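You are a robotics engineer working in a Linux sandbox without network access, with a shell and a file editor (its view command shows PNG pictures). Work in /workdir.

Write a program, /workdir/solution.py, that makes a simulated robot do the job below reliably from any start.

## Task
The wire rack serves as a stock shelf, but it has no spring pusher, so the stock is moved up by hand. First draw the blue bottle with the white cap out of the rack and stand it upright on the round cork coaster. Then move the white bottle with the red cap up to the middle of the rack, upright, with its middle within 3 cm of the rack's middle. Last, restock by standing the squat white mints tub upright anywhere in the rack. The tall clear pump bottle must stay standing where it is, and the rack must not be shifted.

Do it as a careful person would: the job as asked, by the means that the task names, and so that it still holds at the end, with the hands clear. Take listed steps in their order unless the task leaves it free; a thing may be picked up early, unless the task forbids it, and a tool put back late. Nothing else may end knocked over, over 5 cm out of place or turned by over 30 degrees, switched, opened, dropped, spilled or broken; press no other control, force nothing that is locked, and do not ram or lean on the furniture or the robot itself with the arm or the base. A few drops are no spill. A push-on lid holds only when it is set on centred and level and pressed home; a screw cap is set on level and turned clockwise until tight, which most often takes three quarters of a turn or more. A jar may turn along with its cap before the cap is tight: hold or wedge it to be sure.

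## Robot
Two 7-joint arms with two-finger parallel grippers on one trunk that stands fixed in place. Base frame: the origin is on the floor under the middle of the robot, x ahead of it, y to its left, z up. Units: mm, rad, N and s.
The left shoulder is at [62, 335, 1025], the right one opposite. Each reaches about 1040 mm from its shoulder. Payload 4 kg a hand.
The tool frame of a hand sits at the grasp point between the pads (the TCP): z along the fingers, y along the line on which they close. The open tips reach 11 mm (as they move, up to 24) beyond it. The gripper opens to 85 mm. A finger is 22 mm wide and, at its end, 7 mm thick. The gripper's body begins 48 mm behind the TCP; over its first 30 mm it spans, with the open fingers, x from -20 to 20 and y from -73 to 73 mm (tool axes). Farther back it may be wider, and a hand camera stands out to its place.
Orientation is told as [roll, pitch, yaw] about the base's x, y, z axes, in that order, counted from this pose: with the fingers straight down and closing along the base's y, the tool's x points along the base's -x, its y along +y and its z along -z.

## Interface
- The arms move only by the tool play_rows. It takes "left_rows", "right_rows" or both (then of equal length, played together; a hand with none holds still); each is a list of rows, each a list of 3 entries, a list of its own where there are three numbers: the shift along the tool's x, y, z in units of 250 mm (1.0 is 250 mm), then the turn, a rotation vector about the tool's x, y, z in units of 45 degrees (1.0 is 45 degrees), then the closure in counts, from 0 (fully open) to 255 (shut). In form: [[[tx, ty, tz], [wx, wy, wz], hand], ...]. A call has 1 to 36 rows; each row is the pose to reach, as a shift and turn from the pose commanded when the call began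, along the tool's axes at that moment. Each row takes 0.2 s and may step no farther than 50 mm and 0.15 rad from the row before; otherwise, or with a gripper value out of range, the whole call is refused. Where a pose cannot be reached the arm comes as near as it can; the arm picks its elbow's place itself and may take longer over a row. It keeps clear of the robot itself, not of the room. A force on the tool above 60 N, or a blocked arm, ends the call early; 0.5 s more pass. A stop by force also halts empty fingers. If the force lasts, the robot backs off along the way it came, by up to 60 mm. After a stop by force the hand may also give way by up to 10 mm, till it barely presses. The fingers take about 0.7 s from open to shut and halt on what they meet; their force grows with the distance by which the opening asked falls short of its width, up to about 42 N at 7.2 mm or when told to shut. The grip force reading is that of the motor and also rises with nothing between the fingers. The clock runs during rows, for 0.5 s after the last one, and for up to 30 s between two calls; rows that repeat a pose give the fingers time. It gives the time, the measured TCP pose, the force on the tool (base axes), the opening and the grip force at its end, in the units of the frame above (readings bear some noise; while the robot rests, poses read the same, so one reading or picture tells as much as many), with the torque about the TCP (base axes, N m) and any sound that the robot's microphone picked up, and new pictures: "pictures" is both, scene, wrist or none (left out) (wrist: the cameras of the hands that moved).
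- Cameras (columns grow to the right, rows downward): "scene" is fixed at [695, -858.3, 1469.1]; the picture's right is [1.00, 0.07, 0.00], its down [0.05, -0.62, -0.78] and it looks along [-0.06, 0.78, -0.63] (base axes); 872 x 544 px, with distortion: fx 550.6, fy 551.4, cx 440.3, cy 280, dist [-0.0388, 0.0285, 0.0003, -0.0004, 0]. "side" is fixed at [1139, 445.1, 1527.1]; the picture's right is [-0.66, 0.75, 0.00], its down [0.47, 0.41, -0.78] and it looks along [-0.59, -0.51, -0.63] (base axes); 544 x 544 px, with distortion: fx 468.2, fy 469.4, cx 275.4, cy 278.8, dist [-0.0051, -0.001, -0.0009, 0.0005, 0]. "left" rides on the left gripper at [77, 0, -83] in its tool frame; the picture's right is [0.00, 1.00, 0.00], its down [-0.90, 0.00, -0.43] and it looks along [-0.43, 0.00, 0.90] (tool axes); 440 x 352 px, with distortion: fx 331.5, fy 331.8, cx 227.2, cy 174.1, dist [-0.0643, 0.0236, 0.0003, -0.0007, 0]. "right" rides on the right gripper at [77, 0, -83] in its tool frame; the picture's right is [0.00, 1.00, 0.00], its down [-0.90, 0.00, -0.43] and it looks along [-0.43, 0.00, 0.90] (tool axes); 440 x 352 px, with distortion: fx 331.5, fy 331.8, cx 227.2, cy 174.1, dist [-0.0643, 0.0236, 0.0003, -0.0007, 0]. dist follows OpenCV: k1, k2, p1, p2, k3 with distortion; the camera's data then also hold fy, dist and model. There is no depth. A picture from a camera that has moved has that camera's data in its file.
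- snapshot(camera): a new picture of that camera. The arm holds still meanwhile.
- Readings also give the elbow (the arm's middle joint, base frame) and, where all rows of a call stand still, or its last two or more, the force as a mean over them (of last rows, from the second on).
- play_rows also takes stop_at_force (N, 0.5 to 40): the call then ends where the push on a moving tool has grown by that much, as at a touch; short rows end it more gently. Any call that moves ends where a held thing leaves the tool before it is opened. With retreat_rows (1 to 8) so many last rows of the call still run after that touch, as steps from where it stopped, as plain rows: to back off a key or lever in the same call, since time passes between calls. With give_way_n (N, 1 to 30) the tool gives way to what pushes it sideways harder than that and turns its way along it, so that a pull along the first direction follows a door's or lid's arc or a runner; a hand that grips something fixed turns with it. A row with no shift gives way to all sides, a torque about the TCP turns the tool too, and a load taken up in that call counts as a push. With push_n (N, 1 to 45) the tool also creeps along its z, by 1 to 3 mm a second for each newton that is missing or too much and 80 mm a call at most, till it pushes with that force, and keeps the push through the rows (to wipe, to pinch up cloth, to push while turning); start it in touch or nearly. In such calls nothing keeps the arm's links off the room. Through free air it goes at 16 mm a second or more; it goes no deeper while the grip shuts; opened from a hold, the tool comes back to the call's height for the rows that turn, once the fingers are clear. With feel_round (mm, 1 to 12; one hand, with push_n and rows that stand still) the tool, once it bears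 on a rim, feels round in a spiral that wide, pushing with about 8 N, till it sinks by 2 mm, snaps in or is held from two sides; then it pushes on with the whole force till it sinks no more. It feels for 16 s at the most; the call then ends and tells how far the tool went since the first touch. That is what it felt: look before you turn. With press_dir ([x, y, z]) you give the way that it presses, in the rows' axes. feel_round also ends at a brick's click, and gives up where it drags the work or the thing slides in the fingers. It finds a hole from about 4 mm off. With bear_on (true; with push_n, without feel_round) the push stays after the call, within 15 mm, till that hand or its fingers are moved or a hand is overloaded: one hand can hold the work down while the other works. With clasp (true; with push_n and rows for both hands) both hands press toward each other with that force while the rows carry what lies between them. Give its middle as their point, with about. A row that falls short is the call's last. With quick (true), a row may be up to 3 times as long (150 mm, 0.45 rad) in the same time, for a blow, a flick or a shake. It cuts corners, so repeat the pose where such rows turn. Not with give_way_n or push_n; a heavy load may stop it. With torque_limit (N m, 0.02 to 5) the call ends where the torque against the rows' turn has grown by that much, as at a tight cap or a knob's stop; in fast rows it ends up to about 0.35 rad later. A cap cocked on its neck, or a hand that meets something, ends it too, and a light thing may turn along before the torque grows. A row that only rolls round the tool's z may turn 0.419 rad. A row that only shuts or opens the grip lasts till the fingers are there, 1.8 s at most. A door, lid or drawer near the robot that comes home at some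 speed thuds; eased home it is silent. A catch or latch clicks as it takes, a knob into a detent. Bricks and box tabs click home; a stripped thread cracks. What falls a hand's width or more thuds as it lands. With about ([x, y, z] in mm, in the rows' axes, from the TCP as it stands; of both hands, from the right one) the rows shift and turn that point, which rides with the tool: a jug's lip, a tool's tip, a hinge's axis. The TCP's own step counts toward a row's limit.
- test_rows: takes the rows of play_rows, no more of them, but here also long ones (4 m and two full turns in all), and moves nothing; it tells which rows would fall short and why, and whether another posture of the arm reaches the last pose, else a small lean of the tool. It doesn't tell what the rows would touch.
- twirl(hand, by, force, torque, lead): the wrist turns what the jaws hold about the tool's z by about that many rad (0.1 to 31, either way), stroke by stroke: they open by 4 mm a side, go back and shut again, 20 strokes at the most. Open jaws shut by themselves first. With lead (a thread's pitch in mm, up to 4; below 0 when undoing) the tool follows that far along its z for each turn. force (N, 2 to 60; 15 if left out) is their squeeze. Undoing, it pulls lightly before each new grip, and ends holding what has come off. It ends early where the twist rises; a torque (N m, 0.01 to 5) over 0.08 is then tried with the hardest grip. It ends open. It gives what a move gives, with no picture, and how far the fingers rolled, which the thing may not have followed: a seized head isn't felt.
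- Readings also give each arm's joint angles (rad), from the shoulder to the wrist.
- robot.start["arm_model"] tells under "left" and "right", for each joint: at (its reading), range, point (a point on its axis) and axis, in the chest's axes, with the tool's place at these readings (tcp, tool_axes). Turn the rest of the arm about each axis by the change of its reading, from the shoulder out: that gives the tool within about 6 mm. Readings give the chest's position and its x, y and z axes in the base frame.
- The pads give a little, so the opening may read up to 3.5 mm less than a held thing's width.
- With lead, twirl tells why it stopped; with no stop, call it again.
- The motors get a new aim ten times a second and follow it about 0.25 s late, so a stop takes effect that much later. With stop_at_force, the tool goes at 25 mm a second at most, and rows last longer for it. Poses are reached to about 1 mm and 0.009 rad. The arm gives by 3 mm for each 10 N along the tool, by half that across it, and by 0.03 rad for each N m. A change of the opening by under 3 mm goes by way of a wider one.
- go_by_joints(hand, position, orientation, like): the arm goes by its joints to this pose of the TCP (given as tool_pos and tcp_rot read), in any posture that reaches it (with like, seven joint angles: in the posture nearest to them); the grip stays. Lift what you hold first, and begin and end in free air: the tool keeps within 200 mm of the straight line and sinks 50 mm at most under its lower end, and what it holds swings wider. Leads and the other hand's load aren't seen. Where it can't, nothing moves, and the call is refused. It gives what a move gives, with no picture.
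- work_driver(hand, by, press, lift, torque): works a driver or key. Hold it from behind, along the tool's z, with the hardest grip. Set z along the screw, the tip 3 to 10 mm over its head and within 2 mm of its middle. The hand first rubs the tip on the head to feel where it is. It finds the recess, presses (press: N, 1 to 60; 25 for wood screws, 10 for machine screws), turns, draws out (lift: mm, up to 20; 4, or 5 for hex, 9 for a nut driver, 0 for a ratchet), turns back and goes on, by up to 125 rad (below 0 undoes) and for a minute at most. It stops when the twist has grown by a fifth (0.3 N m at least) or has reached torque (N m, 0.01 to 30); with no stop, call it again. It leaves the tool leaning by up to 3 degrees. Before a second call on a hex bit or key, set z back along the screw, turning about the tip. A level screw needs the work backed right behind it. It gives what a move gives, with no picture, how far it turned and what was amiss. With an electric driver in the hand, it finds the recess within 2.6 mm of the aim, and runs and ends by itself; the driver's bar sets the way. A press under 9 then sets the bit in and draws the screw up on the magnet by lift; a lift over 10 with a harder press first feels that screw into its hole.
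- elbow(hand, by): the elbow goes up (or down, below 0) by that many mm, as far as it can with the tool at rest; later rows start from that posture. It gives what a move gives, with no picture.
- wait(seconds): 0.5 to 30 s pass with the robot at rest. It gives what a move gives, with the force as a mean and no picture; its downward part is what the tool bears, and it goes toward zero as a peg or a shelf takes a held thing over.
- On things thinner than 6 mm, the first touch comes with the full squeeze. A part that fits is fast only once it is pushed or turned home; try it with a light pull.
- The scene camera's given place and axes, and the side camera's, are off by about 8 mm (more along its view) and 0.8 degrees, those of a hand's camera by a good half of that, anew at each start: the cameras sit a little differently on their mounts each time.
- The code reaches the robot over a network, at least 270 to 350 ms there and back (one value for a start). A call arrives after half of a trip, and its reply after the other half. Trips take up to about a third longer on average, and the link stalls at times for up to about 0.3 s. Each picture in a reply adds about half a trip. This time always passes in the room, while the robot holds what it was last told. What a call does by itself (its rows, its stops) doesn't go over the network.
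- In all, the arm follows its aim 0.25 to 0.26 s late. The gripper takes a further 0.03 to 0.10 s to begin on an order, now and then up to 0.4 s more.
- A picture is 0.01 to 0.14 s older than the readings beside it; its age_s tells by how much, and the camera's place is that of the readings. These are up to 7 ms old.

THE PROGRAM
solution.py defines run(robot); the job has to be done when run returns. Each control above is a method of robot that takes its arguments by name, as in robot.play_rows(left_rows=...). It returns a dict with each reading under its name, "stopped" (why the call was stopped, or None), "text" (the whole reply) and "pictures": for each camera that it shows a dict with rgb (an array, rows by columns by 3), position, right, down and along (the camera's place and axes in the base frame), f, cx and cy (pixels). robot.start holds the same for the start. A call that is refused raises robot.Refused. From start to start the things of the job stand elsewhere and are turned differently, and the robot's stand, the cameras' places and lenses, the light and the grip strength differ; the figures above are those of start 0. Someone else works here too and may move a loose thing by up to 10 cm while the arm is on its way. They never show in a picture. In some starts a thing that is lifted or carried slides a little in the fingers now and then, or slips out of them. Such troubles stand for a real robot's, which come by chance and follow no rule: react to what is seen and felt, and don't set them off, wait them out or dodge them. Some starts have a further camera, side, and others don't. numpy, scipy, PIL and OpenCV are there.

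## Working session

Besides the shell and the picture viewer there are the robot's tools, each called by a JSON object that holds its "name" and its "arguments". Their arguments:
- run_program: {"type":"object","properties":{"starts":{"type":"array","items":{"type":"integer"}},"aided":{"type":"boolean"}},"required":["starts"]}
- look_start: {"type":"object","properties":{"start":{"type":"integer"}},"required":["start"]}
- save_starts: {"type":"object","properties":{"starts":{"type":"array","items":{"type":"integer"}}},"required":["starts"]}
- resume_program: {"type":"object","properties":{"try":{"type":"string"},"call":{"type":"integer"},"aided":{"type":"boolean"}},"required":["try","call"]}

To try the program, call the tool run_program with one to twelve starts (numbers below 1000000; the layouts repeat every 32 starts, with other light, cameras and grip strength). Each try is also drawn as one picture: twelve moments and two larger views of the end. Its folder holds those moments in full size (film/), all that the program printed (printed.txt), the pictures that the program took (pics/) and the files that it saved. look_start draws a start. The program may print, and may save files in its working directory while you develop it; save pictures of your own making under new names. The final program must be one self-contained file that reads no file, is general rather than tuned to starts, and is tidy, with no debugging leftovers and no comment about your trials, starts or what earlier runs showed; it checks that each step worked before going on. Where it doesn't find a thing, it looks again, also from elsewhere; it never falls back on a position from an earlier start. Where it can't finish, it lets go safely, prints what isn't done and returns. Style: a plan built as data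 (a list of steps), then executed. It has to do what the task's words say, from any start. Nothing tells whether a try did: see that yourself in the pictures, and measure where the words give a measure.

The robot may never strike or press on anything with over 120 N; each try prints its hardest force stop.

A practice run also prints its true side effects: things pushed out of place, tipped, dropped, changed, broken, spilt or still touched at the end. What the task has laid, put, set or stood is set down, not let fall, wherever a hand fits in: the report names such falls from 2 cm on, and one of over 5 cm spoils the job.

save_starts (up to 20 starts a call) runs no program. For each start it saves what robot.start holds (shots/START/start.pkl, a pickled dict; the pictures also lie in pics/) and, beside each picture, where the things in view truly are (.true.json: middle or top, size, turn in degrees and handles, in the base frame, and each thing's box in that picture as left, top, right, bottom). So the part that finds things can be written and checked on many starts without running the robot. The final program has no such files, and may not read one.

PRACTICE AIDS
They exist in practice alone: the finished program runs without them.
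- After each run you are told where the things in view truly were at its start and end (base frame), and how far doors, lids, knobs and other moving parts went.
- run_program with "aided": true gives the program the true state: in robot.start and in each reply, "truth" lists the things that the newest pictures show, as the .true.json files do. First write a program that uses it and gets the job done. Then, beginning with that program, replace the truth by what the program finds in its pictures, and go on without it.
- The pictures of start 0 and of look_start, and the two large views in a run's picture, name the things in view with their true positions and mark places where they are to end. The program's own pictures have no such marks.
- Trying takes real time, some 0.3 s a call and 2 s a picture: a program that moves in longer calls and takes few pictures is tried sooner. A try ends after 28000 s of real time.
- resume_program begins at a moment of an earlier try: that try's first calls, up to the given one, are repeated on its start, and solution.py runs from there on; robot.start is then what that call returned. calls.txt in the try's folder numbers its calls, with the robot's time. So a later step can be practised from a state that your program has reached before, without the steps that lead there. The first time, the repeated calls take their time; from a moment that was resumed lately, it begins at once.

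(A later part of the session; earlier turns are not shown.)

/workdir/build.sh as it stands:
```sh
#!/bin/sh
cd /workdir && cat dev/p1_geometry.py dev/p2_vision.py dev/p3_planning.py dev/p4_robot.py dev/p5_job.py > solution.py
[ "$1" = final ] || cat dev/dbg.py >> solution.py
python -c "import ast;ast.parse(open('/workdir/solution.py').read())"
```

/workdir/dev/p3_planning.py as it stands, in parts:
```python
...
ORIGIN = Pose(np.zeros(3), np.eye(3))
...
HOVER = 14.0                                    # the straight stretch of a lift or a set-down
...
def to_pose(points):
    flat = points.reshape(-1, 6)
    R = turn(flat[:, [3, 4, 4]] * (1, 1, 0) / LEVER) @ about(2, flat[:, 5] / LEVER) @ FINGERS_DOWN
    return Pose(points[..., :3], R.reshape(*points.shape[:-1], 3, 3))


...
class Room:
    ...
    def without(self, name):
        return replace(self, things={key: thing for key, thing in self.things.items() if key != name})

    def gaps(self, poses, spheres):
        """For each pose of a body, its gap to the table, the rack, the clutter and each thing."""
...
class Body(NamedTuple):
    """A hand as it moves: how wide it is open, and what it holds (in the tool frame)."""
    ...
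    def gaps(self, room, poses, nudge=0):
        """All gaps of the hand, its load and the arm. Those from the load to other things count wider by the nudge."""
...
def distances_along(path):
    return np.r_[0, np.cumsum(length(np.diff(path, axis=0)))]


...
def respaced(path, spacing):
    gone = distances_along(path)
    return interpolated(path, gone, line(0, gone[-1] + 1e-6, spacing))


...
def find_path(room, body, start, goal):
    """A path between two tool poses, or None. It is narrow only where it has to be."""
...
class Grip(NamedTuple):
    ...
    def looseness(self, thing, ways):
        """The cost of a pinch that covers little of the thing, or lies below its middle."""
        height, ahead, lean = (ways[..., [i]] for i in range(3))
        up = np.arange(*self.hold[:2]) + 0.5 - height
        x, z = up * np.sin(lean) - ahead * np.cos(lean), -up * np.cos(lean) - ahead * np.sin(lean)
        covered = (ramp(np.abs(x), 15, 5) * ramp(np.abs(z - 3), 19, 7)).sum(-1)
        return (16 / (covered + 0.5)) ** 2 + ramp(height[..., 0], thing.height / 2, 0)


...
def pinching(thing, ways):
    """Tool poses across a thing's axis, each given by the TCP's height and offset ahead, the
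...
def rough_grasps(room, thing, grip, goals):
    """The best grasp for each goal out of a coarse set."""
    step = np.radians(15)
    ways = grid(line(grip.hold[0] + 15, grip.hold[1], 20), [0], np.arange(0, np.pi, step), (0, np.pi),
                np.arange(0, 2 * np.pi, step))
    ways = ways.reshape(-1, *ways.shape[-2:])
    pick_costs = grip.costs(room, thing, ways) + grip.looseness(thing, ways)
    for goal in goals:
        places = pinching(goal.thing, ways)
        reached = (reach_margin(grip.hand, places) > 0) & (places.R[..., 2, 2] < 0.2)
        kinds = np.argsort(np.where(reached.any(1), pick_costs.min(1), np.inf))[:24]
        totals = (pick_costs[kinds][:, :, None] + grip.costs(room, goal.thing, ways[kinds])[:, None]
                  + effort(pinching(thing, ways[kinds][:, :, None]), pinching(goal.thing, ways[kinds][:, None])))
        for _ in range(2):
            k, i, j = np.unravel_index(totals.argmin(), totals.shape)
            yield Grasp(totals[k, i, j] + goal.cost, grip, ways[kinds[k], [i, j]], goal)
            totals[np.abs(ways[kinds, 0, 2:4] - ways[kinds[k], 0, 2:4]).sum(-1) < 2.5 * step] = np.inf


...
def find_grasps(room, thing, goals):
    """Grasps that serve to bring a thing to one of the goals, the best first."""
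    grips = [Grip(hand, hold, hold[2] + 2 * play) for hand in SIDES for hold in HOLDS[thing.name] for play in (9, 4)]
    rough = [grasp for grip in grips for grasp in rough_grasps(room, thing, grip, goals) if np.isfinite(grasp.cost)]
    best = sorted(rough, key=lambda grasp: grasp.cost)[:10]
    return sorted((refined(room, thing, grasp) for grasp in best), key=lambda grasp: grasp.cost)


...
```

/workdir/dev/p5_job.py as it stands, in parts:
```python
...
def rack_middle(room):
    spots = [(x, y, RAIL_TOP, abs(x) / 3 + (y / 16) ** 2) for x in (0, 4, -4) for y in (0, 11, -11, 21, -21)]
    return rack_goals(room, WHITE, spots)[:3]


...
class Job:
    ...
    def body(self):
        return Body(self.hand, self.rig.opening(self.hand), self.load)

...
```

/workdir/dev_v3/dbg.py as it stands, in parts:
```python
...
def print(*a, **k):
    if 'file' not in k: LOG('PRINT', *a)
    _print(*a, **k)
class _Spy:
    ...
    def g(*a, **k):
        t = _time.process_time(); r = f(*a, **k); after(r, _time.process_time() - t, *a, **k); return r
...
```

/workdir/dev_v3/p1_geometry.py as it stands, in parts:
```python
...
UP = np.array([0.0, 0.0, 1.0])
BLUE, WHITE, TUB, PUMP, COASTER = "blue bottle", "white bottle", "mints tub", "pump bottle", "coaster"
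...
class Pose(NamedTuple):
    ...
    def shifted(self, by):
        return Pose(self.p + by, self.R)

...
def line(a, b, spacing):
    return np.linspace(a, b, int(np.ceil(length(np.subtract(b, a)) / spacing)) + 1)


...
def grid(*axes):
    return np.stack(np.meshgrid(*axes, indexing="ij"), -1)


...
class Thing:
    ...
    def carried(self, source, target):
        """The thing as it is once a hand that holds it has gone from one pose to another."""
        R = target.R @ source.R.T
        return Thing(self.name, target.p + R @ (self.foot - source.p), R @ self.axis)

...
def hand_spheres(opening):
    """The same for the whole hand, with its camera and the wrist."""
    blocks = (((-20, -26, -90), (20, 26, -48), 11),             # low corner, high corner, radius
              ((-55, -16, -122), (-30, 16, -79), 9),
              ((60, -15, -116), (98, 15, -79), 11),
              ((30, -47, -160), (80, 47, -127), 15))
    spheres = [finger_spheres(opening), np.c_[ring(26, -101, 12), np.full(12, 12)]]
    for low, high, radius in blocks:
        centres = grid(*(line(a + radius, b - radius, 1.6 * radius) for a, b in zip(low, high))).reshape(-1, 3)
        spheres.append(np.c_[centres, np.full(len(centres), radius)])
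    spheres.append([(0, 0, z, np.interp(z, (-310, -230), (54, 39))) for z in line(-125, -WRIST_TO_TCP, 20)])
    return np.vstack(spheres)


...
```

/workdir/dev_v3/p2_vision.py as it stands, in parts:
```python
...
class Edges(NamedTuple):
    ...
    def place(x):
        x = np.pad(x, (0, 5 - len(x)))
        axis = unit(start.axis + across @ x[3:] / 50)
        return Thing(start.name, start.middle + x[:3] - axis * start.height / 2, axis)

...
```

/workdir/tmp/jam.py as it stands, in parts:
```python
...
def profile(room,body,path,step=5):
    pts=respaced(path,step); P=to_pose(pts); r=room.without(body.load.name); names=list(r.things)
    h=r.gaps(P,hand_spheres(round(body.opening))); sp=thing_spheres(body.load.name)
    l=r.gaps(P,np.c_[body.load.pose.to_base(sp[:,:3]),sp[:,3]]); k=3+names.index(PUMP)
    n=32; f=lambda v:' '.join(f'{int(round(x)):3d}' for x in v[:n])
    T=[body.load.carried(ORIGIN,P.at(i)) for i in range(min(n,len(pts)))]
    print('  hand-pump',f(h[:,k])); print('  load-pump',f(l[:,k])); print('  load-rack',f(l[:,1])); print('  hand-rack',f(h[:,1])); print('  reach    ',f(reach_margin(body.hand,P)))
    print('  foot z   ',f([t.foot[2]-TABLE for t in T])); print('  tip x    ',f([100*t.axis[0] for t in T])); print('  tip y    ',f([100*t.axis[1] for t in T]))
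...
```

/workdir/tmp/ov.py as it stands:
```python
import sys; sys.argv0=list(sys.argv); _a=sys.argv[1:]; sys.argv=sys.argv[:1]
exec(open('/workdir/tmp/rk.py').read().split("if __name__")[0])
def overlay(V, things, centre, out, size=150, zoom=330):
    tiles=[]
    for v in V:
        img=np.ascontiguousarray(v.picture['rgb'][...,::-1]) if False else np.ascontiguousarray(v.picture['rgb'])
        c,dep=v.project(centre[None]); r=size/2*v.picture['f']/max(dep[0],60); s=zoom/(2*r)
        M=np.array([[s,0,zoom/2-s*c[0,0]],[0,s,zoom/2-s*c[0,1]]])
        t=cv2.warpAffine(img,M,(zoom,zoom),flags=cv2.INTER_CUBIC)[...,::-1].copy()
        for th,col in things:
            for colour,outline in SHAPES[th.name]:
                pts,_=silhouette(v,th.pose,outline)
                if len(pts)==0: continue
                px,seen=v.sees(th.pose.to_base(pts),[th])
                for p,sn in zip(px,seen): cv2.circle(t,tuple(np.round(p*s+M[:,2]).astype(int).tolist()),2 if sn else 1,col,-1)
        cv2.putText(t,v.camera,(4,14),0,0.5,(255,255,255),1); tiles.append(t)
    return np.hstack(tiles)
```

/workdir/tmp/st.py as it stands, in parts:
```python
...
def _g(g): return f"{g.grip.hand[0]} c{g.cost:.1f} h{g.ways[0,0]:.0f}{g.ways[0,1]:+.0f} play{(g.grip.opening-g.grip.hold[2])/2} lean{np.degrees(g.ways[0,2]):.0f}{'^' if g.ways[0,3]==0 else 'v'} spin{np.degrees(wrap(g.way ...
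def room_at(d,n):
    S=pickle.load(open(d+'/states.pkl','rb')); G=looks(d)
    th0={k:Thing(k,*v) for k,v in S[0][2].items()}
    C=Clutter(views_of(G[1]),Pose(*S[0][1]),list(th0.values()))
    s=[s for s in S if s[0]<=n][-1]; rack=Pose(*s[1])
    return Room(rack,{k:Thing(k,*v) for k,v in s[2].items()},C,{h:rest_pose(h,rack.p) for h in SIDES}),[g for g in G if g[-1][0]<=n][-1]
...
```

```bash
cd /workdir; cat lg.sh; f=$(ls runs/028_start529/log.txt); awk '/CHOSE white/{c++} c>=1' $f | grep -v "test " | cut -c1-190 | sed 's/elb.*q \[[^]]*\]//' | head -90
```

```text
#!/bin/sh
# lg.sh run start from-pattern lines [width]
sed -n "/$3/,\$p" runs/$1_start$2/log.txt | sed 's/ elb .*\] *STOP.*row \([0-9]*\).*/ STOP \1/; s/ elb .*//; s/: the force on.*//; s/ s cpu[0-9]*//; s/ cpu[0-9]*//' | cut -c1-${5:-200} | head -$4
[54 143s cpu133] CHOSE white bottle r c26.4 h133+9 play9.0 lean28^ spin[-3.8 19.1] goal[ 816.  -217.1  778. ] 64.4s
[55 178s cpu133]    play r 2  [540.3, -419.8, 1189.7] F [0.2, 0.1, -0.7] op 55.1   
[56 182s cpu133]    play r 17  [939.2, -296.1, 965.9] F [0.6, 0.3, 0.0] op 55.1   
[60 182s cpu135] LOOK 2.5s R[ 815.9 -205.9]-1.3/0.75 bl0.66/2.8 wh0.57/1.9 pu0.67/3.2 mi0.89/3.5 co0.6/1.1 | blue[779 173   6]t0 err[-2.1 -1.4  0.2]/0 whit[ 943 -294    2]t4 err[-0.7 -2.1 -0
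[60 182s cpu136]   path L70 c2401 top966 min-6.5 1.0s ends 23.0 -5.5
[61 189s cpu136]    play r 1  [938.0, -294.0, 960.5] F [0.5, -1.1, 1.2] op 55.1   
[62 192s cpu136]    play r 14 5 [938.5, -292.4, 917.2] F [0.7, 0.1, 0.7] op 55.1  STOP stopped in row 14 (right hand): the force on
[62 192s cpu136] PRINT Trouble: stopped in row 14 (right hand): the force on the tool changed by as much as was asked; the commanded pose now lies on the row's line, as far along as the tool
[66 192s cpu140] LOOK 3.5s R[ 815.8 -205.9]-1.4/0.74 bl0.66/2.9 wh0.56/2.0 pu0.67/4.6 mi0.87/3.8 co0.59/1.2 | blue[779 173   6]t0 err[-2.1 -1.4  0.2]/0 whit[ 943 -294    2]t4 err[-0.7 -2.1 -
[66 192s cpu142]   path L581 c1493 top1190 min-4.0 2.0s ends -4.0 60.0
[67 203s cpu142]    play r 8 5 [940.4, -294.5, 946.0] F [-0.4, -0.2, 0.4] op 55.1   
[68 207s cpu142]    play r 17  [540.2, -419.6, 1190.0] F [0.3, -0.1, -0.4] op 55.1   
[69 208s cpu142]    play r 2  [540.3, -419.6, 1190.0] F [0.1, 0.0, -0.2] op 85.1   
[70 210s cpu142]    go_b r 0  [540.3, -419.8, 1190.2] F [-0.7, -0.5, -0.2] op 85.1   
[74 210s cpu146] LOOK 3.8s R[ 816.2 -206.2]-1.4/0.79 bl0.72/2.9 wh0.71/1.3 pu0.69/2.5 mi0.91/4.0 co0.53/1.3 | blue[779 173   6]t0 err[-2.1 -1.4  0.2]/0 whit[ 943 -294    2]t4 err[-0.7 -2.1 -
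[74 210s cpu162]   grasps [  25.8  112.9  113.   115.2  152.7  160.1  229.9  318.1  624.  2125.1] 15.7s
[74 210s cpu172]   grasps [1.8 1.9 2.  2.  2.1 2.3 2.3 2.4 2.4 2.5] 10.6s
[74 210s cpu187]   grasps [ 114.4  118.   121.1  121.2  279.6  279.9  280.3  348.2  898.  1572. ] 14.8s
[74 210s cpu192]   grasps [  1323.5   1642.6   1974.2   2171.4   5649.3   5689.3 278245.1 394920.9] 4.1s
[74 210s cpu199]   path L596 c2935 top1190 min-6.5 7.6s ends 60.0 -5.5
[74 210s cpu228]   path L555 c9705 top1065 min-7.5 29.0s ends -5.5 13.5
[75 210s cpu228] CHOSE white bottle r c25.8 h134+9 play9.0 lean29^ spin[-3.5 18.2] goal[ 816.5 -195.2  778. ] 82.6s
[76 245s cpu228]    play r 2  [540.4, -419.9, 1190.1] F [-0.2, 0.6, -0.3] op 55.2   
[77 249s cpu228]    play r 16  [928.6, -289.0, 966.6] F [-0.1, 0.1, 0.3] op 55.2   
[81 249s cpu231] LOOK 2.8s R[ 815.8 -206. ]-1.4/0.75 bl0.66/2.8 wh0.55/2.0 pu0.69/3.3 mi0.87/3.7 co0.59/1.2 | blue[779 173   6]t0 err[-2.1 -1.4  0.2]/0 whit[ 943 -294    2]t4 err[-0.7 -2.1 -
[81 249s cpu233]   path L69 c2253 top967 min-6.5 1.3s ends 20.5 -5.5
[82 257s cpu233]    play r 1  [931.9, -291.3, 960.1] F [-0.5, 0.5, 0.1] op 55.2   
[83 261s cpu233]    play r 14 5 [938.9, -292.5, 917.1] F [1.4, 0.8, 2.2] op 55.2  STOP stopped in row 14 (right hand): the force on
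[83 261s cpu233] PRINT Trouble: stopped in row 14 (right hand): the force on the tool changed by as much as was asked; the commanded pose now lies on the row's line, as far along as the tool
[87 261s cpu234] LOOK 1.7s R[ 815.8 -205.9]-1.3/0.75 bl0.66/2.9 wh0.57/1.9 pu0.67/4.5 mi0.87/3.8 co0.6/1.1 | blue[779 173   6]t0 err[-2.1 -1.4  0.2]/0 whit[ 943 -294    2]t4 err[-0.7 -2.1 -0
[87 261s cpu235]   path L583 c1439 top1190 min-3.6 1.0s ends -3.6 60.0
[88 268s cpu235]    play r 8 5 [938.1, -297.4, 944.5] F [0.1, 0.4, -0.7] op 55.2   
[89 272s cpu235]    play r 17  [539.1, -419.9, 1187.5] F [0.9, -0.2, -0.4] op 55.2   
[90 274s cpu235]    play r 2  [539.5, -419.7, 1187.5] F [-0.9, -0.2, -0.1] op 85.1   
[91 275s cpu235]    go_b r 0  [539.8, -419.7, 1189.8] F [-0.7, 0.4, -0.7] op 85.1   
[95 275s cpu237] LOOK 1.9s R[ 816.3 -206.2]-1.3/0.78 bl0.72/2.9 wh0.7/1.6 pu0.71/3.2 mi0.9/6.0 co0.51/1.5 | blue[779 173   6]t0 err[-2.1 -1.4  0.2]/0 whit[ 943 -294    2]t4 err[-0.7 -2.1 -0.
[95 275s cpu244]   grasps [ 19.4  23.9  24.2  26.7  26.8  27.  134.9 138.8 277.8 303.6] 7.0s
[95 275s cpu250]   grasps [1.8 1.9 2.  2.  2.1 2.3 2.3 2.4 2.4 2.5] 5.1s
[95 275s cpu257]   grasps [ 27.3  30.   30.4  33.6 136.9 138.  138.2 148.6 245.3 245.7] 6.9s
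[95 275s cpu259]   grasps [   529.9    531.     545.2    999.6   1510.6   1558.3  90145.6 113855.3] 2.5s
[95 275s cpu260]   path L591 c1782 top1190 min-3.7 1.2s ends 60.0 -3.7
[95 275s cpu274]   path L548 c8313 top1074 min-3.7 13.9s ends -3.7 13.5
[96 275s cpu274] CHOSE white bottle r c19.4 h143+5 play9.0 lean28^ spin[-5.7  0.1] goal[ 816.  -217.2  778. ] 37.0s
[97 310s cpu274]    play r 2  [540.1, -420.0, 1189.8] F [0.1, 0.2, 0.0] op 55.0   
[98 314s cpu274]    play r 16  [933.6, -291.0, 975.3] F [0.4, 0.1, -0.3] op 55.0   
[102 314s cpu276] LOOK 1.8s R[ 815.9 -205.9]-1.3/0.75 bl0.66/2.8 wh0.57/2.0 pu0.7/4.6 mi0.88/3.9 co0.61/1.0 | blue[779 173   6]t0 err[-2.1 -1.4  0.2]/0 whit[ 943 -294    2]t4 err[-0.7 -2.1 -
[102 314s cpu277]   path L70 c1186 top974 min-3.7 1.1s ends 27.5 -3.7
[103 320s cpu277]    play r 2  [939.0, -294.0, 956.0] F [0.9, -0.5, 0.0] op 55.0   
[104 323s cpu277]    play r 11 5 [938.1, -293.0, 916.6] F [0.4, -1.2, 3.1] op 55.0   
[105 325s cpu277]    play r 2  [938.5, -292.7, 916.9] F [-1.6, 0.9, 4.6] op 35.7   
[105 325s cpu277]   place 0.2 [ 821.6 -205.8  925.2]
[105 325s cpu292]   path NONE 14.9s ends -4.0 13.5
[105 325s cpu292] PRINT Trouble: there is no free way
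[109 325s cpu294] LOOK 1.6s R[ 816.1 -206.1]-1.3/0.76 WH0.66/3.0 wh0.65/3.0 H3.0 bl0.66/2.8 pu0.71/3.4 mi0.86/3.8 co0.6/1.0 | blue[779 173   6]t0 err[-2.1 -1.4  0.2]/0 whit[ 945 -294    4]t4
[109 325s cpu294]   place 3.4 [ 744.3 -620.1  912.7]
[109 325s cpu301]   path L575 c8094 top1068 min-4.0 6.3s ends -4.0 13.4
[110 358s cpu301]    play r 36 5 [910.0, -353.7, 999.9] F [-0.5, 0.1, -0.6] op 35.7   
[111 360s cpu301]    play r 6 5 [911.4, -356.6, 1026.5] F [0.6, 0.3, -0.4] op 35.7   
[112 364s cpu301]    play r 12  [759.2, -595.9, 973.1] F [-0.5, 0.0, -0.2] op 35.7   
[116 364s cpu302] LOOK 1.4s R[ 818.3 -210.5]-2.8/0.81 WH0.74/1.2 wh0.74/1.3 H1.2 bl0.66/2.8 pu0.85/2.6 mi0.86/4.8 co0.59/1.2 | blue[779 173   6]t0 err[-2.1 -1.4  0.2]/0 whit[ 754 -595   60]t
[116 364s cpu302]   place 0.8 [ 744.6 -621.1  913.3]
[116 364s cpu303]   path L56 c75 top974 min13.4 0.4s ends 46.1 13.4
[117 370s cpu303]    play r 5  [744.2, -620.7, 926.8] F [-0.5, -1.0, -0.2] op 35.7   
[118 373s cpu303]    play r 15 3 [745.1, -620.9, 914.7] F [0.2, 0.5, 1.4] op 35.7  STOP stopped in row 13 (right hand): the force o
[122 373s cpu304] LOOK 1.4s R[ 818.3 -210.4]-2.8/0.81 WH0.71/0.7 wh0.71/1.5 H0.7 bl0.66/2.8 pu0.85/2.4 mi0.87/1.5 co0.6/1.1 | blue[779 173   6]t0 err[-2.1 -1.4  0.2]/0 whit[ 740 -620    2]t0
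[123 378s cpu304]    play r 2  [745.1, -621.0, 914.7] F [0.5, -0.2, 0.8] op 55.1   
[123 378s cpu305]   path L464 c566 top1190 min8.0 0.6s ends 8.0 60.0
[124 380s cpu305]    play r 4 5 [748.5, -619.4, 939.8] F [0.3, 0.3, 0.4] op 55.1   
[125 384s cpu305]    play r 14  [540.1, -419.2, 1189.8] F [0.0, 0.6, -0.5] op 55.1   
[126 386s cpu305]    play r 2  [540.3, -419.4, 1189.7] F [-0.1, -0.5, 0.0] op 85.1   
[127 387s cpu305]    go_b r 0  [539.7, -420.4, 1190.2] F [-0.3, -0.4, -0.1] op 85.1   
[131 387s cpu306] LOOK 1.6s R[ 818.6 -210.4]-2.7/0.82 bl0.71/2.9 wh0.92/9.0 pu0.83/3.0 mi0.92/4.8 co0.53/1.4 | blue[779 173   6]t0 err[-2.1 -1.4  0.2]/0 whit[ 740 -620    2]t0 err[-1.2 -0.7 
[131 387s cpu311]   grasps [1.9 1.9 2.  2.3 2.3 2.4 2.5 2.5 2.5 2.8] 4.2s
[131 387s cpu312]   path L479 c623 top1190 min8.8 1.1s ends 60.0 8.8
[131 387s cpu313]   path L561 c748 top1057 min1.2 1.7s ends 1.2 13.5
[132 387s cpu313] CHOSE white bottle r c1.9 h127-2 play9.0 lean31^ spin[-8.9 -9.2] goal[ 818.6 -210.4  778. ] 7.1s
[133 400s cpu313]    play r 2  [539.5, -420.3, 1189.7] F [-0.1, -0.1, 0.3] op 55.4   
[134 403s cpu313]    play r 14  [688.1, -610.8, 940.7] F [-0.7, -0.2, 0.0] op 55.4   
[138 403s cpu315] LOOK 1.9s R[ 818.3 -210.4]-2.8/0.80 bl0.66/2.9 wh0.79/2.6 pu0.86/2.5 mi0.85/1.4 co0.59/1.2 | blue[779 173   6]t0 err[-2.1 -1.4  0.2]/0 whit[ 740 -620    2]t0 err[-1.2 -0.7 
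[138 403s cpu316]   path L70 c201 top941 min8.8 0.7s ends 30.4 8.8
[139 409s cpu316]    play r 2  [701.5, -613.6, 923.7] F [-0.7, 0.6, 0.1] op 55.4   
[140 412s cpu316]    play r 7 5 [737.9, -618.8, 897.0] F [-0.2, -0.9, 0.1] op 55.4   
[141 414s cpu316]    play r 2  [737.7, -618.6, 897.2] F [-0.6, 0.0, 0.1] op 36.4   
[141 414s cpu316]   place 0.1 [ 816.1 -209.2  905.4]
[141 414s cpu319]   path L561 c752 top1057 min1.1 2.5s ends 1.1 13.5
[142 418s cpu319]    play r 4 5 [736.5, -616.1, 913.1] F [0.5, 0.2, -0.1] op 36.4   
[143 422s cpu319]    play r 15  [788.0, -224.3, 963.5] F [-0.4, -0.7, -0.9] op 36.4   
[147 422s cpu320] LOOK 1.5s R[ 817.9 -209.8]-2.8/0.71 WH0.72/0.7 wh0.74/2.5 H0.7 bl0.66/2.8 pu0.78/3.7 mi0.84/6.8 co0.59/1.2 | blue[779 173   6]t0 err[-2.1 -1.4  0.2]/0 whit[ 787 -224   68]t
[147 422s cpu320]   place 0.1 [ 815.3 -208.1  905.6]
[147 422s cpu321]   path L56 c92 top964 min13.5 0.5s ends 45.0 13.5
```

```bash
cd /workdir; for s in 497 561; do echo == $s; awk '/CHOSE white/{c++} c>=1' runs/028_start$s/log.txt | grep -v "test " | sed 's/elb.*q \[[^]]*\]//' | cut -c1-150 | head -13; done
```

```text
== 497
[54 137s cpu126] CHOSE white bottle r c21.3 h144+6 play9.0 lean28^ spin[-7.9 -6.4] goal[ 816.2 -204.9  778. ] 62.2s
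[55 171s cpu126]    play r 2  [540.3, -419.7, 1189.8] F [-0.3, -0.9, 0.6] op 55.2   
[56 175s cpu126]    play r 17  [935.1, -291.4, 971.0] F [0.6, 0.1, 0.5] op 55.2   
[60 175s cpu129] LOOK 3.4s R[ 815.9 -204.8]-1.4/0.72 bl0.76/1.7 wh0.53/1.8 pu0.68/2.6 mi0.79/2.5 co0.45/3.0 | blue[779 174   5]t0 err[-0.5 -0.5 -1. ]/
[60 175s cpu131]   path L68 c1226 top973 min-3.7 1.2s ends 29.8 -3.7
[61 183s cpu131]    play r 2  [938.8, -292.7, 952.7] F [0.2, -0.1, 0.5] op 55.2   
[62 186s cpu131]    play r 11 5 [937.4, -292.8, 915.6] F [0.4, 0.6, 3.3] op 55.2   
[63 188s cpu131]    play r 2  [937.2, -292.3, 915.3] F [-3.2, 0.7, 3.2] op 36.1   
[63 188s cpu131]   place 0.1 [ 820.  -205.8  924.6]
[63 188s cpu153]   path L550 c8850 top1077 min-4.5 22.3s ends -4.5 13.5
[64 218s cpu153]    play r 36 5 [912.3, -360.8, 999.9] F [-0.8, -0.7, -0.3] op 36.1   
[65 220s cpu153]    play r 6 5 [912.8, -366.2, 1022.4] F [-0.1, -0.4, -0.4] op 36.1   
[66 223s cpu153]    play r 12  [796.1, -225.0, 980.9] F [-0.4, 0.2, -0.6] op 36.1   
== 561
[54 142s cpu125] CHOSE white bottle r c22.4 h145+6 play9.0 lean29^ spin[ -8.3 -28.2] goal[ 816.1 -216.1  778. ] 59.2s
[55 177s cpu125]    play r 2  [539.9, -420.3, 1189.8] F [0.2, -0.5, 0.0] op 55.2   
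[56 181s cpu125]    play r 16  [933.2, -294.4, 976.2] F [0.0, 0.0, -0.8] op 55.2   
[60 181s cpu128] LOOK 2.4s R[ 816.1 -205.1]-1.4/0.77 bl0.68/1.5 wh0.61/1.9 pu0.68/1.6 mi0.75/6.0 co0.59/1.1 | blue[780 172   5]t0 err[-1.  -1.  -0.6]/
[60 181s cpu129]   path L70 c1166 top976 min-4.0 1.1s ends 29.4 -4.0
[61 188s cpu129]    play r 2  [937.3, -294.9, 956.6] F [1.1, -1.0, -0.1] op 55.2   
[62 191s cpu129]    play r 11 5 [939.2, -292.1, 916.3] F [0.6, -0.6, 2.1] op 55.2   
[63 193s cpu129]    play r 2  [939.0, -291.9, 916.8] F [-2.7, 0.0, 3.6] op 36.1   
[63 193s cpu129]   place 0.1 [ 821.3 -207.   926.4]
[63 193s cpu159]   path L578 c8650 top1079 min-4.5 29.9s ends -4.5 13.5
[64 231s cpu159]    play r 36 5 [911.0, -352.7, 993.3] F [0.1, 1.2, -0.9] op 36.1   
[65 234s cpu159]    play r 10 5 [912.1, -353.5, 1031.0] F [0.5, -1.0, 0.1] op 36.1   
[66 237s cpu159]    play r 12  [795.8, -220.9, 982.1] F [-0.2, -0.8, -0.3] op 36.1   
```

```bash
cd /workdir; python - <<'E'
p='dev/p1_geometry.py'; s=open(p).read()
s=s.replace("((-55, -16, -122), (-30, 16, -79), 9),","((-55, -16, -122), (-18, 16, -80), 9),")
open(p,'w').write(s)
E
cat > tmp/gr.py <<'E'
exec(open('/workdir/tmp/st.py').read())
np.set_printoptions(linewidth=200,suppress=True,precision=1)
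for d in _a:
    room,_=room_at('runs/'+d,53); th=room.things[WHITE]
    for k in range(4):
        gs=find_grasps(room,th,rack_middle(room)); g=gs[0]; print(d,np.array([g.cost for g in gs]),_g(g),flush=True)
E
export OMP_NUM_THREADS=1 OPENBLAS_NUM_THREADS=1; python tmp/gr.py 028_start529 018_start337 028_start512 > tmp/s1.txt & python tmp/gr.py 028_start497 028_start561 028_start523 > tmp/s2.txt; wait; cat tmp/s1.txt tmp/s2.txt
```

```text
028_start529 [  47.9   48.    50.9  110.2  110.5  156.2  281.6  871.8 1224.3 2104.1] r c47.9 h132+12 play4.0 lean29^ spin[13.4 29. ] goal[ 816.3 -206.1  778. ]
028_start529 [  22.9   48.6   49.1  110.1  111.   113.3  592.8  845.2 1810.3 2139. ] r c22.9 h143+6 play9.0 lean28^ spin[-8.3 16.9] goal[ 816.5 -195.1  778. ]
028_start529 [  44.7  112.   112.2  113.5  115.9  119.5  273.8  728.7 1055.9 1809.8] r c44.7 h132+12 play9.0 lean29^ spin[13.5 34.9] goal[ 816.3 -206.1  778. ]
028_start529 [  22.5   50.4  113.   113.4  115.6  117.6  259.6 1058.7 1226.9 1324.1] r c22.5 h152+3 play9.0 lean27^ spin[-4.9 40.7] goal[ 816.5 -195.1  778. ]
018_start337 [ 23.1  23.3  25.8  25.8  46.4  50.1 100.8 245.9 275.1 332.8] r c23.1 h144+5 play9.0 lean28^ spin[-9.1 -2. ] goal[ 816.9 -203.8  778. ]
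018_start337 [  23.3   25.6   43.2   46.7   47.    49.4  101.1  101.4  105.9 5635.6] r c23.3 h144+5 play9.0 lean28^ spin[ -9.2 -18. ] goal[ 816.7 -214.8  778. ]
018_start337 [  22.7   23.    23.5   25.6   49.3   50.8  106.   898.5 1026.2 1027. ] r c22.7 h144+5 play9.0 lean28^ spin[ -9.  -19.1] goal[ 816.9 -203.8  778. ]
018_start337 [  22.9   22.9   23.3   25.5   25.6   49.2   98.9  100.   102.7 1025.9] r c22.9 h144+6 play9.0 lean28^ spin[ -9.  -10.2] goal[ 816.9 -203.8  778. ]
028_start512 [ 8.3 10.1 10.1 10.6 22.4 25.7 26.1 26.2 56.7 62.2] r c8.3 h146+3 play9.0 lean21^ spin[ -7.8 -49.3] goal[ 767.5 -144.9  778. ]
028_start512 [ 7.7  7.8  8.   9.6 10.5 10.6 22.6 25.7 26.7 26.7] r c7.7 h148+2 play9.0 lean21^ spin[ -3.7 -52.1] goal[ 767.2 -155.9  778. ]
028_start512 [ 7.6  7.6  7.6 10.  10.7 23.1 25.8 26.1 26.4 65.5] r c7.6 h146+2 play9.0 lean21^ spin[ -1.5 -38.2] goal[ 767.5 -144.9  778. ]
028_start512 [ 7.8  7.8  7.9 10.  10.1 23.1 26.1 26.3 26.4 59.7] r c7.8 h148+3 play9.0 lean21^ spin[ -0.6 -44.8] goal[ 767.  -166.9  778. ]
028_start497 [ 22.9  23.4  24.6  25.7  49.6  52.6 106.2 106.3 233.5 234.4] r c22.9 h152+1 play9.0 lean28^ spin[-7.3  5.3] goal[ 816.2 -204.9  778. ]
028_start497 [  22.7   22.9   23.3   25.9   26.4   49.6  102.5  105.6  108.3 1027.1] r c22.7 h144+6 play9.0 lean29^ spin[ -8.1 -34.6] goal[ 816.2 -204.9  778. ]
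028_start497 [ 23.6  23.8  25.7  25.9  46.4  50.8 100.5 102.7 102.9 108.5] r c23.6 h152+1 play9.0 lean28^ spin[ -6.1 -17. ] goal[ 816.5 -193.9  778. ]
028_start497 [  23.3   23.5   25.2   47.5   50.6   54.5  103.6  107.6 1057.7 5611.3] r c23.3 h143+5 play9.0 lean28^ spin[ -8. -14.] goal[ 816.5 -193.9  778. ]
028_start561 [  23.6   24.    25.8   26.    26.3   45.9 1051.5 1232.9 1734.5 2126. ] r c23.6 h145+6 play9.0 lean29^ spin[ -8.4 -14.6] goal[ 816.6 -194.1  778. ]
028_start561 [  23.3   23.9   26.2   46.9   49.4   49.6  359.2  413.4 1667.9 3511.8] r c23.3 h144+5 play9.0 lean29^ spin[ -8.2 -16.4] goal[ 816.1 -216.1  778. ]
028_start561 [  23.6   23.7   24.    25.9   26.2   26.4  107.   148.6  154.8 1046.2] r c23.6 h146+6 play9.0 lean29^ spin[ -8.3 -15.4] goal[ 816.1 -216.1  778. ]
028_start561 [  23.8   24.1   26.    26.8   47.8   54.2  223.9  637.3  912.5 1633.5] r c23.8 h152+1 play9.0 lean27^ spin[-5.7  1.7] goal[ 816.4 -205.1  778. ]
028_start523 [ 6.1  6.3  6.4  8.6  8.8  8.8  9.9 10.2 10.2 12.2] r c6.1 h147+0 play9.0 lean20^ spin[  3.8 -20.3] goal[ 766.8 -192.6  778. ]
028_start523 [ 6.2  6.4  6.9  8.2  8.5  8.8  9.8  9.9 10.4 12.4] r c6.2 h147-2 play9.0 lean20^ spin[ -2.5 -28.6] goal[ 766.6 -203.6  778. ]
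028_start523 [ 6.4  6.9  7.   8.6  8.9  9.4  9.8 10.  10.4 12.1] r c6.4 h147-3 play9.0 lean20^ spin[-13.6 -12.4] goal[ 766.6 -203.6  778. ]
028_start523 [ 6.4  6.7  7.   8.4  8.8  9.   9.7 10.3 10.4 12.2] r c6.4 h148-3 play9.0 lean20^ spin[ -9.3 -29.1] goal[ 766.6 -203.6  778. ]
```

```bash
cd /workdir; python - <<'E'
p='dev/p3_planning.py'; s=open(p).read()
s=s.replace("return (16 / (covered + 0.5)) ** 2 + ramp","return (14 / np.maximum(covered - 1, 0.4)) ** 2 + ramp")
s=s.replace('''    ways = grid(line(grip.hold[0] + 15, grip.hold[1], 20), [0], np.arange(0, np.pi, step), (0, np.pi),
                np.arange(0, 2 * np.pi, step))
''','''    heights = [*line(grip.hold[0] + 15, grip.hold[1], 20), grip.hold[1] + 7]
    ways = grid(heights, [0], np.arange(0, np.pi, step), (0, np.pi), np.arange(0, 2 * np.pi, step))
''')
open(p,'w').write(s)
E
export OMP_NUM_THREADS=1 OPENBLAS_NUM_THREADS=1; python tmp/gr.py 028_start529 018_start337 028_start512 > tmp/s1.txt & python tmp/gr.py 028_start497 028_start561 028_start523 > tmp/s2.txt; wait; cat tmp/s1.txt tmp/s2.txt
```

```text
028_start529 [ 22.5  23.   23.6  25.4  25.5  26.  235.8 236.6 236.9 237. ] r c22.5 h143+6 play9.0 lean28^ spin[-8.2 -5.7] goal[ 816.3 -206.1  778. ]
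028_start529 [ 22.5  23.1  23.3  25.5  25.8  25.8 235.2 236.8 236.9 236.9] r c22.5 h151+1 play9.0 lean27^ spin[ -6.9 -17.8] goal[ 816.3 -206.1  778. ]
028_start529 [ 22.5  23.1  23.2  25.9  25.9  26.  235.6 236.  236.2 236.8] r c22.5 h143+6 play9.0 lean28^ spin[ -8.1 -19.9] goal[ 816.3 -206.1  778. ]
028_start529 [ 22.8  22.8  23.2  25.5  25.7  26.3 233.8 237.4 237.5 240.1] r c22.8 h152+1 play9.0 lean28^ spin[ -7.2 -24. ] goal[ 816.3 -206.1  778. ]
018_start337 [ 23.1  24.5  24.7  26.   27.6  27.9 107.3 112.1 270.8 281.8] r c23.1 h144+6 play9.0 lean29^ spin[ -9. -12.] goal[ 817.2 -192.8  778. ]
018_start337 [ 23.1  24.4  25.2  26.3  27.3  27.5 108.2 110.1 115.8 399.1] r c23.1 h144+5 play9.0 lean28^ spin[-9.1 -3.5] goal[ 816.7 -214.8  778. ]
018_start337 [  23.6   25.3   25.7   25.7   26.4   27.2  108.5  111.3 1227.2 1228. ] r c23.6 h144+5 play9.0 lean28^ spin[-8.6  1.7] goal[ 816.7 -214.8  778. ]
018_start337 [ 22.6  25.   25.1  25.8  26.5  27.3 107.1 109.5 115.1 122.8] r c22.6 h144+5 play9.0 lean29^ spin[-9.1 -1. ] goal[ 816.9 -203.8  778. ]
028_start512 [ 7.1  7.5  8.   9.5  9.8 10.  24.  24.1 26.2 26.4] r c7.1 h147+2 play9.0 lean21^ spin[-3.8 -4.4] goal[ 767.2 -155.9  778. ]
028_start512 [ 7.2  7.4  7.4  9.5  9.9 10.  23.6 24.  24.  26.4] r c7.2 h147+2 play9.0 lean21^ spin[-4.9 -1.7] goal[ 767.2 -155.9  778. ]
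028_start512 [ 7.4  7.5  7.6  9.5  9.9 10.1 23.5 25.4 25.9 26.7] r c7.4 h146+2 play9.0 lean21^ spin[-4.7  6.8] goal[ 767.2 -155.9  778. ]
028_start512 [ 7.4  7.6  7.7  9.5  9.9 10.2 24.  24.2 24.3 26.7] r c7.4 h147+2 play9.0 lean21^ spin[-0.2  3. ] goal[ 767.  -166.9  778. ]
028_start497 [ 23.6  23.7  23.7  27.8  28.1  28.1 112.6 118.  120.7 124.2] r c23.6 h143+6 play9.0 lean28^ spin[-8.  -6.7] goal[ 816.2 -204.9  778. ]
028_start497 [  24.8   25.3   25.3   25.8   28.2   28.4  112.6  114.7  410.4 1400.6] r c24.8 h152+1 play9.0 lean27^ spin[ -6.4 -22.7] goal[ 816.2 -204.9  778. ]
028_start497 [ 24.7  25.2  25.6  26.   28.1  28.3 110.5 110.8 115.2 116.7] r c24.7 h152+0 play9.0 lean27^ spin[ -8.1 -23.4] goal[ 816.2 -204.9  778. ]
028_start497 [ 23.   23.4  25.3  26.   27.8  28.5 111.1 118.3 120.3 121.3] r c23.0 h144+6 play9.0 lean29^ spin[ -8.5 -14.1] goal[ 816.2 -204.9  778. ]
028_start561 [ 23.6  23.7  26.5  28.4  28.9  29.  236.3 237.2 237.4 237.4] r c23.6 h145+5 play9.0 lean29^ spin[-8.1 -5.7] goal[ 816.6 -194.1  778. ]
028_start561 [ 23.1  26.5  26.5  28.5  28.7  28.8 237.  237.2 238.2 240.2] r c23.1 h144+5 play9.0 lean29^ spin[-7.9  9.5] goal[ 816.4 -205.1  778. ]
028_start561 [ 24.1  26.1  26.2  28.3  28.6  28.9 235.7 235.9 236.5 236.8] r c24.1 h144+6 play9.0 lean29^ spin[-8.2 -1.7] goal[ 816.6 -194.1  778. ]
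028_start561 [ 23.6  26.   26.5  26.6  26.9  27.2 236.  237.5 237.5 237.6] r c23.6 h145+6 play9.0 lean29^ spin[-7.8  8.8] goal[ 816.4 -205.1  778. ]
028_start523 [ 5.5  6.   7.   8.8  8.8  8.9  9.8 10.  10.1 12.3] r c5.5 h147+1 play9.0 lean20^ spin[  4.9 -13.2] goal[ 766.6 -203.6  778. ]
028_start523 [ 5.9  6.2  6.2  8.8  9.   9.4  9.7 10.1 10.1 12.4] r c5.9 h147-0 play9.0 lean20^ spin[  1.3 -23.3] goal[ 766.6 -203.6  778. ]
028_start523 [ 6.   6.1  6.7  8.6  9.1  9.4  9.9 10.2 10.4 12.4] r c6.0 h146+0 play9.0 lean20^ spin[ 3.7 -6.1] goal[ 766.8 -192.6  778. ]
028_start523 [ 6.   6.1  6.9  8.7  8.8  9.   9.9 10.  10.1 12.2] r c6.0 h148-1 play9.0 lean20^ spin[ -1.  -13.5] goal[ 766.6 -203.6  778. ]
```

```bash
cd /workdir; cat > tmp/unh.py <<'E'
exec(open('/workdir/tmp/st.py').read())
np.set_printoptions(linewidth=200,suppress=True,precision=1)
for d in _a:
    room,_=room_at('runs/'+d,53); th=room.things[WHITE]
    g=find_grasps(room,th,rack_middle(room))[0]; pick,place=pinching(th,g.ways[0]),pinching(g.goal.thing,g.ways[1]); body=Body(g.grip.hand,g.grip.hold[2],th.carried(pick,ORIGIN)); print(d,_g(g))
    r=room.without(WHITE); k=3+list(r.things).index(PUMP); n=3+len(r.things)
    for i in range(4):
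        t=time.time(); p=find_path(room,body,pick,place.shifted(HOVER*UP)); t=time.time()-t
        if p is None: print('   NONE',round(t),flush=True); continue
        G=body.gaps(room,to_pose(respaced(p,3)))
        print(f'   L{distances_along(p)[-1]:.0f} top{p[:,2].max():.0f} hand-pump',G[[0,3,6,9,12],k],G[13:,k].min().round(1),'load-pump',G[:,n+k].min().round(1),'load-rack',G[:,n+1].min().round(1),'reach',G[:,-1].min().round(1),round(t),'s',flush=True)
E
cat > tmp/unh.sh <<'E'
cd /workdir; export OMP_NUM_THREADS=1 OPENBLAS_NUM_THREADS=1; python tmp/unh.py 028_start529 018_start337 028_start512 > tmp/s1.txt 2>&1 & python tmp/unh.py 028_start497 028_start561 028_start538 > tmp/s2.txt 2>&1; wait; cat tmp/s1.txt tmp/s2.txt
E
sh tmp/unh.sh
```

```text
028_start529 r c22.5 h143+6 play9.0 lean28^ spin[-8.2 -5.7] goal[ 816.3 -206.1  778. ]
   L542 top1073 hand-pump [-4.5 -3.1 -0.7 -0.8  0.6] 2.0 load-pump -2.5 load-rack -2.3 reach 0.9 13 s
   L559 top1073 hand-pump [-4.5 -2.4 -1.1 -1.   1.2] 2.5 load-pump -1.0 load-rack -1.6 reach 0.9 12 s
   L553 top1074 hand-pump [-4.5 -3.1 -1.1  0.3  1.8] 2.2 load-pump -2.0 load-rack -2.3 reach 0.9 14 s
   L544 top1072 hand-pump [-4.5 -3.1 -1.4 -0.8  0.9] 1.6 load-pump -1.5 load-rack -2.1 reach 0.9 12 s
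018_start337 r c23.4 h145+5 play9.0 lean28^ spin[ -9.2 -14.6] goal[ 816.9 -203.8  778. ]
   L572 top1074 hand-pump [-4.1 -2.2 -0.7  0.   1.8] 2.2 load-pump -2.0 load-rack -1.2 reach -1.0 18 s
   L554 top1075 hand-pump [-4.1 -2.2 -0.7 -0.2  1.3] 2.6 load-pump -1.0 load-rack -1.9 reach -1.0 13 s
   L544 top1074 hand-pump [-4.1 -2.2 -0.3 -0.7  1.1] 2.4 load-pump -1.5 load-rack -1.4 reach -1.0 9 s
   L560 top1076 hand-pump [-4.1 -2.2 -1.  -0.9  2. ] 2.8 load-pump -1.5 load-rack -1.5 reach -1.0 11 s
028_start512 r c6.9 h146+2 play9.0 lean21^ spin[-0.4 -7.8] goal[ 767.2 -155.9  778. ]
   L546 top1077 hand-pump [2.4 4.3 3.4 4.1 6.3] 6.0 load-pump -1.5 load-rack -1.4 reach 6.6 11 s
   L562 top1077 hand-pump [2.4 4.3 3.7 4.4 5.7] 6.5 load-pump -1.5 load-rack -1.5 reach 6.6 15 s
   L543 top1077 hand-pump [2.4 4.3 3.4 3.8 5.5] 6.5 load-pump -1.5 load-rack -1.8 reach 6.6 17 s
   L542 top1076 hand-pump [2.4 4.3 3.2 4.1 5.4] 6.0 load-pump -2.0 load-rack -1.3 reach 6.6 11 s
028_start497 r c23.6 h143+6 play9.0 lean28^ spin[-8.  -6.7] goal[ 816.2 -204.9  778. ]
   L560 top1080 hand-pump [-4.5 -2.7 -1.1 -0.1  1. ] 2.0 load-pump -1.5 load-rack -1.7 reach 0.9 13 s
   L546 top1075 hand-pump [-4.5 -2.3 -1.1 -1.5  1.6] 3.4 load-pump -1.0 load-rack -1.5 reach 0.9 17 s
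   L538 top1075 hand-pump [-4.5 -2.9 -1.4 -0.4  1.3] 2.0 load-pump -1.0 load-rack -1.9 reach 0.9 15 s
   L542 top1074 hand-pump [-4.5 -2.3 -1.1 -1.1  1.9] 3.1 load-pump -1.0 load-rack -1.5 reach 0.9 15 s
028_start561 r c25.5 h152+0 play9.0 lean28^ spin[-7.1 -0.6] goal[ 816.4 -205.1  778. ]
   L558 top1082 hand-pump [-4.2 -2.9 -1.4  0.1  1.1] 1.8 load-pump -1.5 load-rack -1.8 reach 1.7 10 s
   L566 top1082 hand-pump [-4.2 -2.9 -1.4 -0.3  1.1] 1.5 load-pump -1.0 load-rack -1.8 reach 1.7 9 s
   L556 top1083 hand-pump [-4.2 -2.9 -1.8 -0.3  1.8] 2.5 load-pump -1.0 load-rack -2.0 reach 1.7 14 s
   L572 top1083 hand-pump [-4.2 -2.7 -1.1 -1.   1. ] 1.5 load-pump -1.5 load-rack -1.7 reach 1.7 17 s
028_start538 r c5.9 h146-2 play9.0 lean20^ spin[ -6.3 -11.1] goal[ 766.6 -191.3  778. ]
   L541 top1075 hand-pump [3.3 5.6 4.4 5.  6.5] 7.0 load-pump 2.0 load-rack -1.6 reach 11.1 8 s
   L549 top1076 hand-pump [3.3 5.6 4.7 5.4 6.5] 7.0 load-pump 1.5 load-rack -1.6 reach 11.1 8 s
   L541 top1076 hand-pump [3.3 5.5 3.8 4.3 6. ] 7.0 load-pump 1.5 load-rack -1.6 reach 11.1 10 s
   L542 top1076 hand-pump [3.3 5.6 5.3 4.8 6. ] 7.0 load-pump 2.5 load-rack -1.6 reach 11.1 9 s
```

```bash
cd /workdir; ./build.sh
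```

```text
(no output)
```

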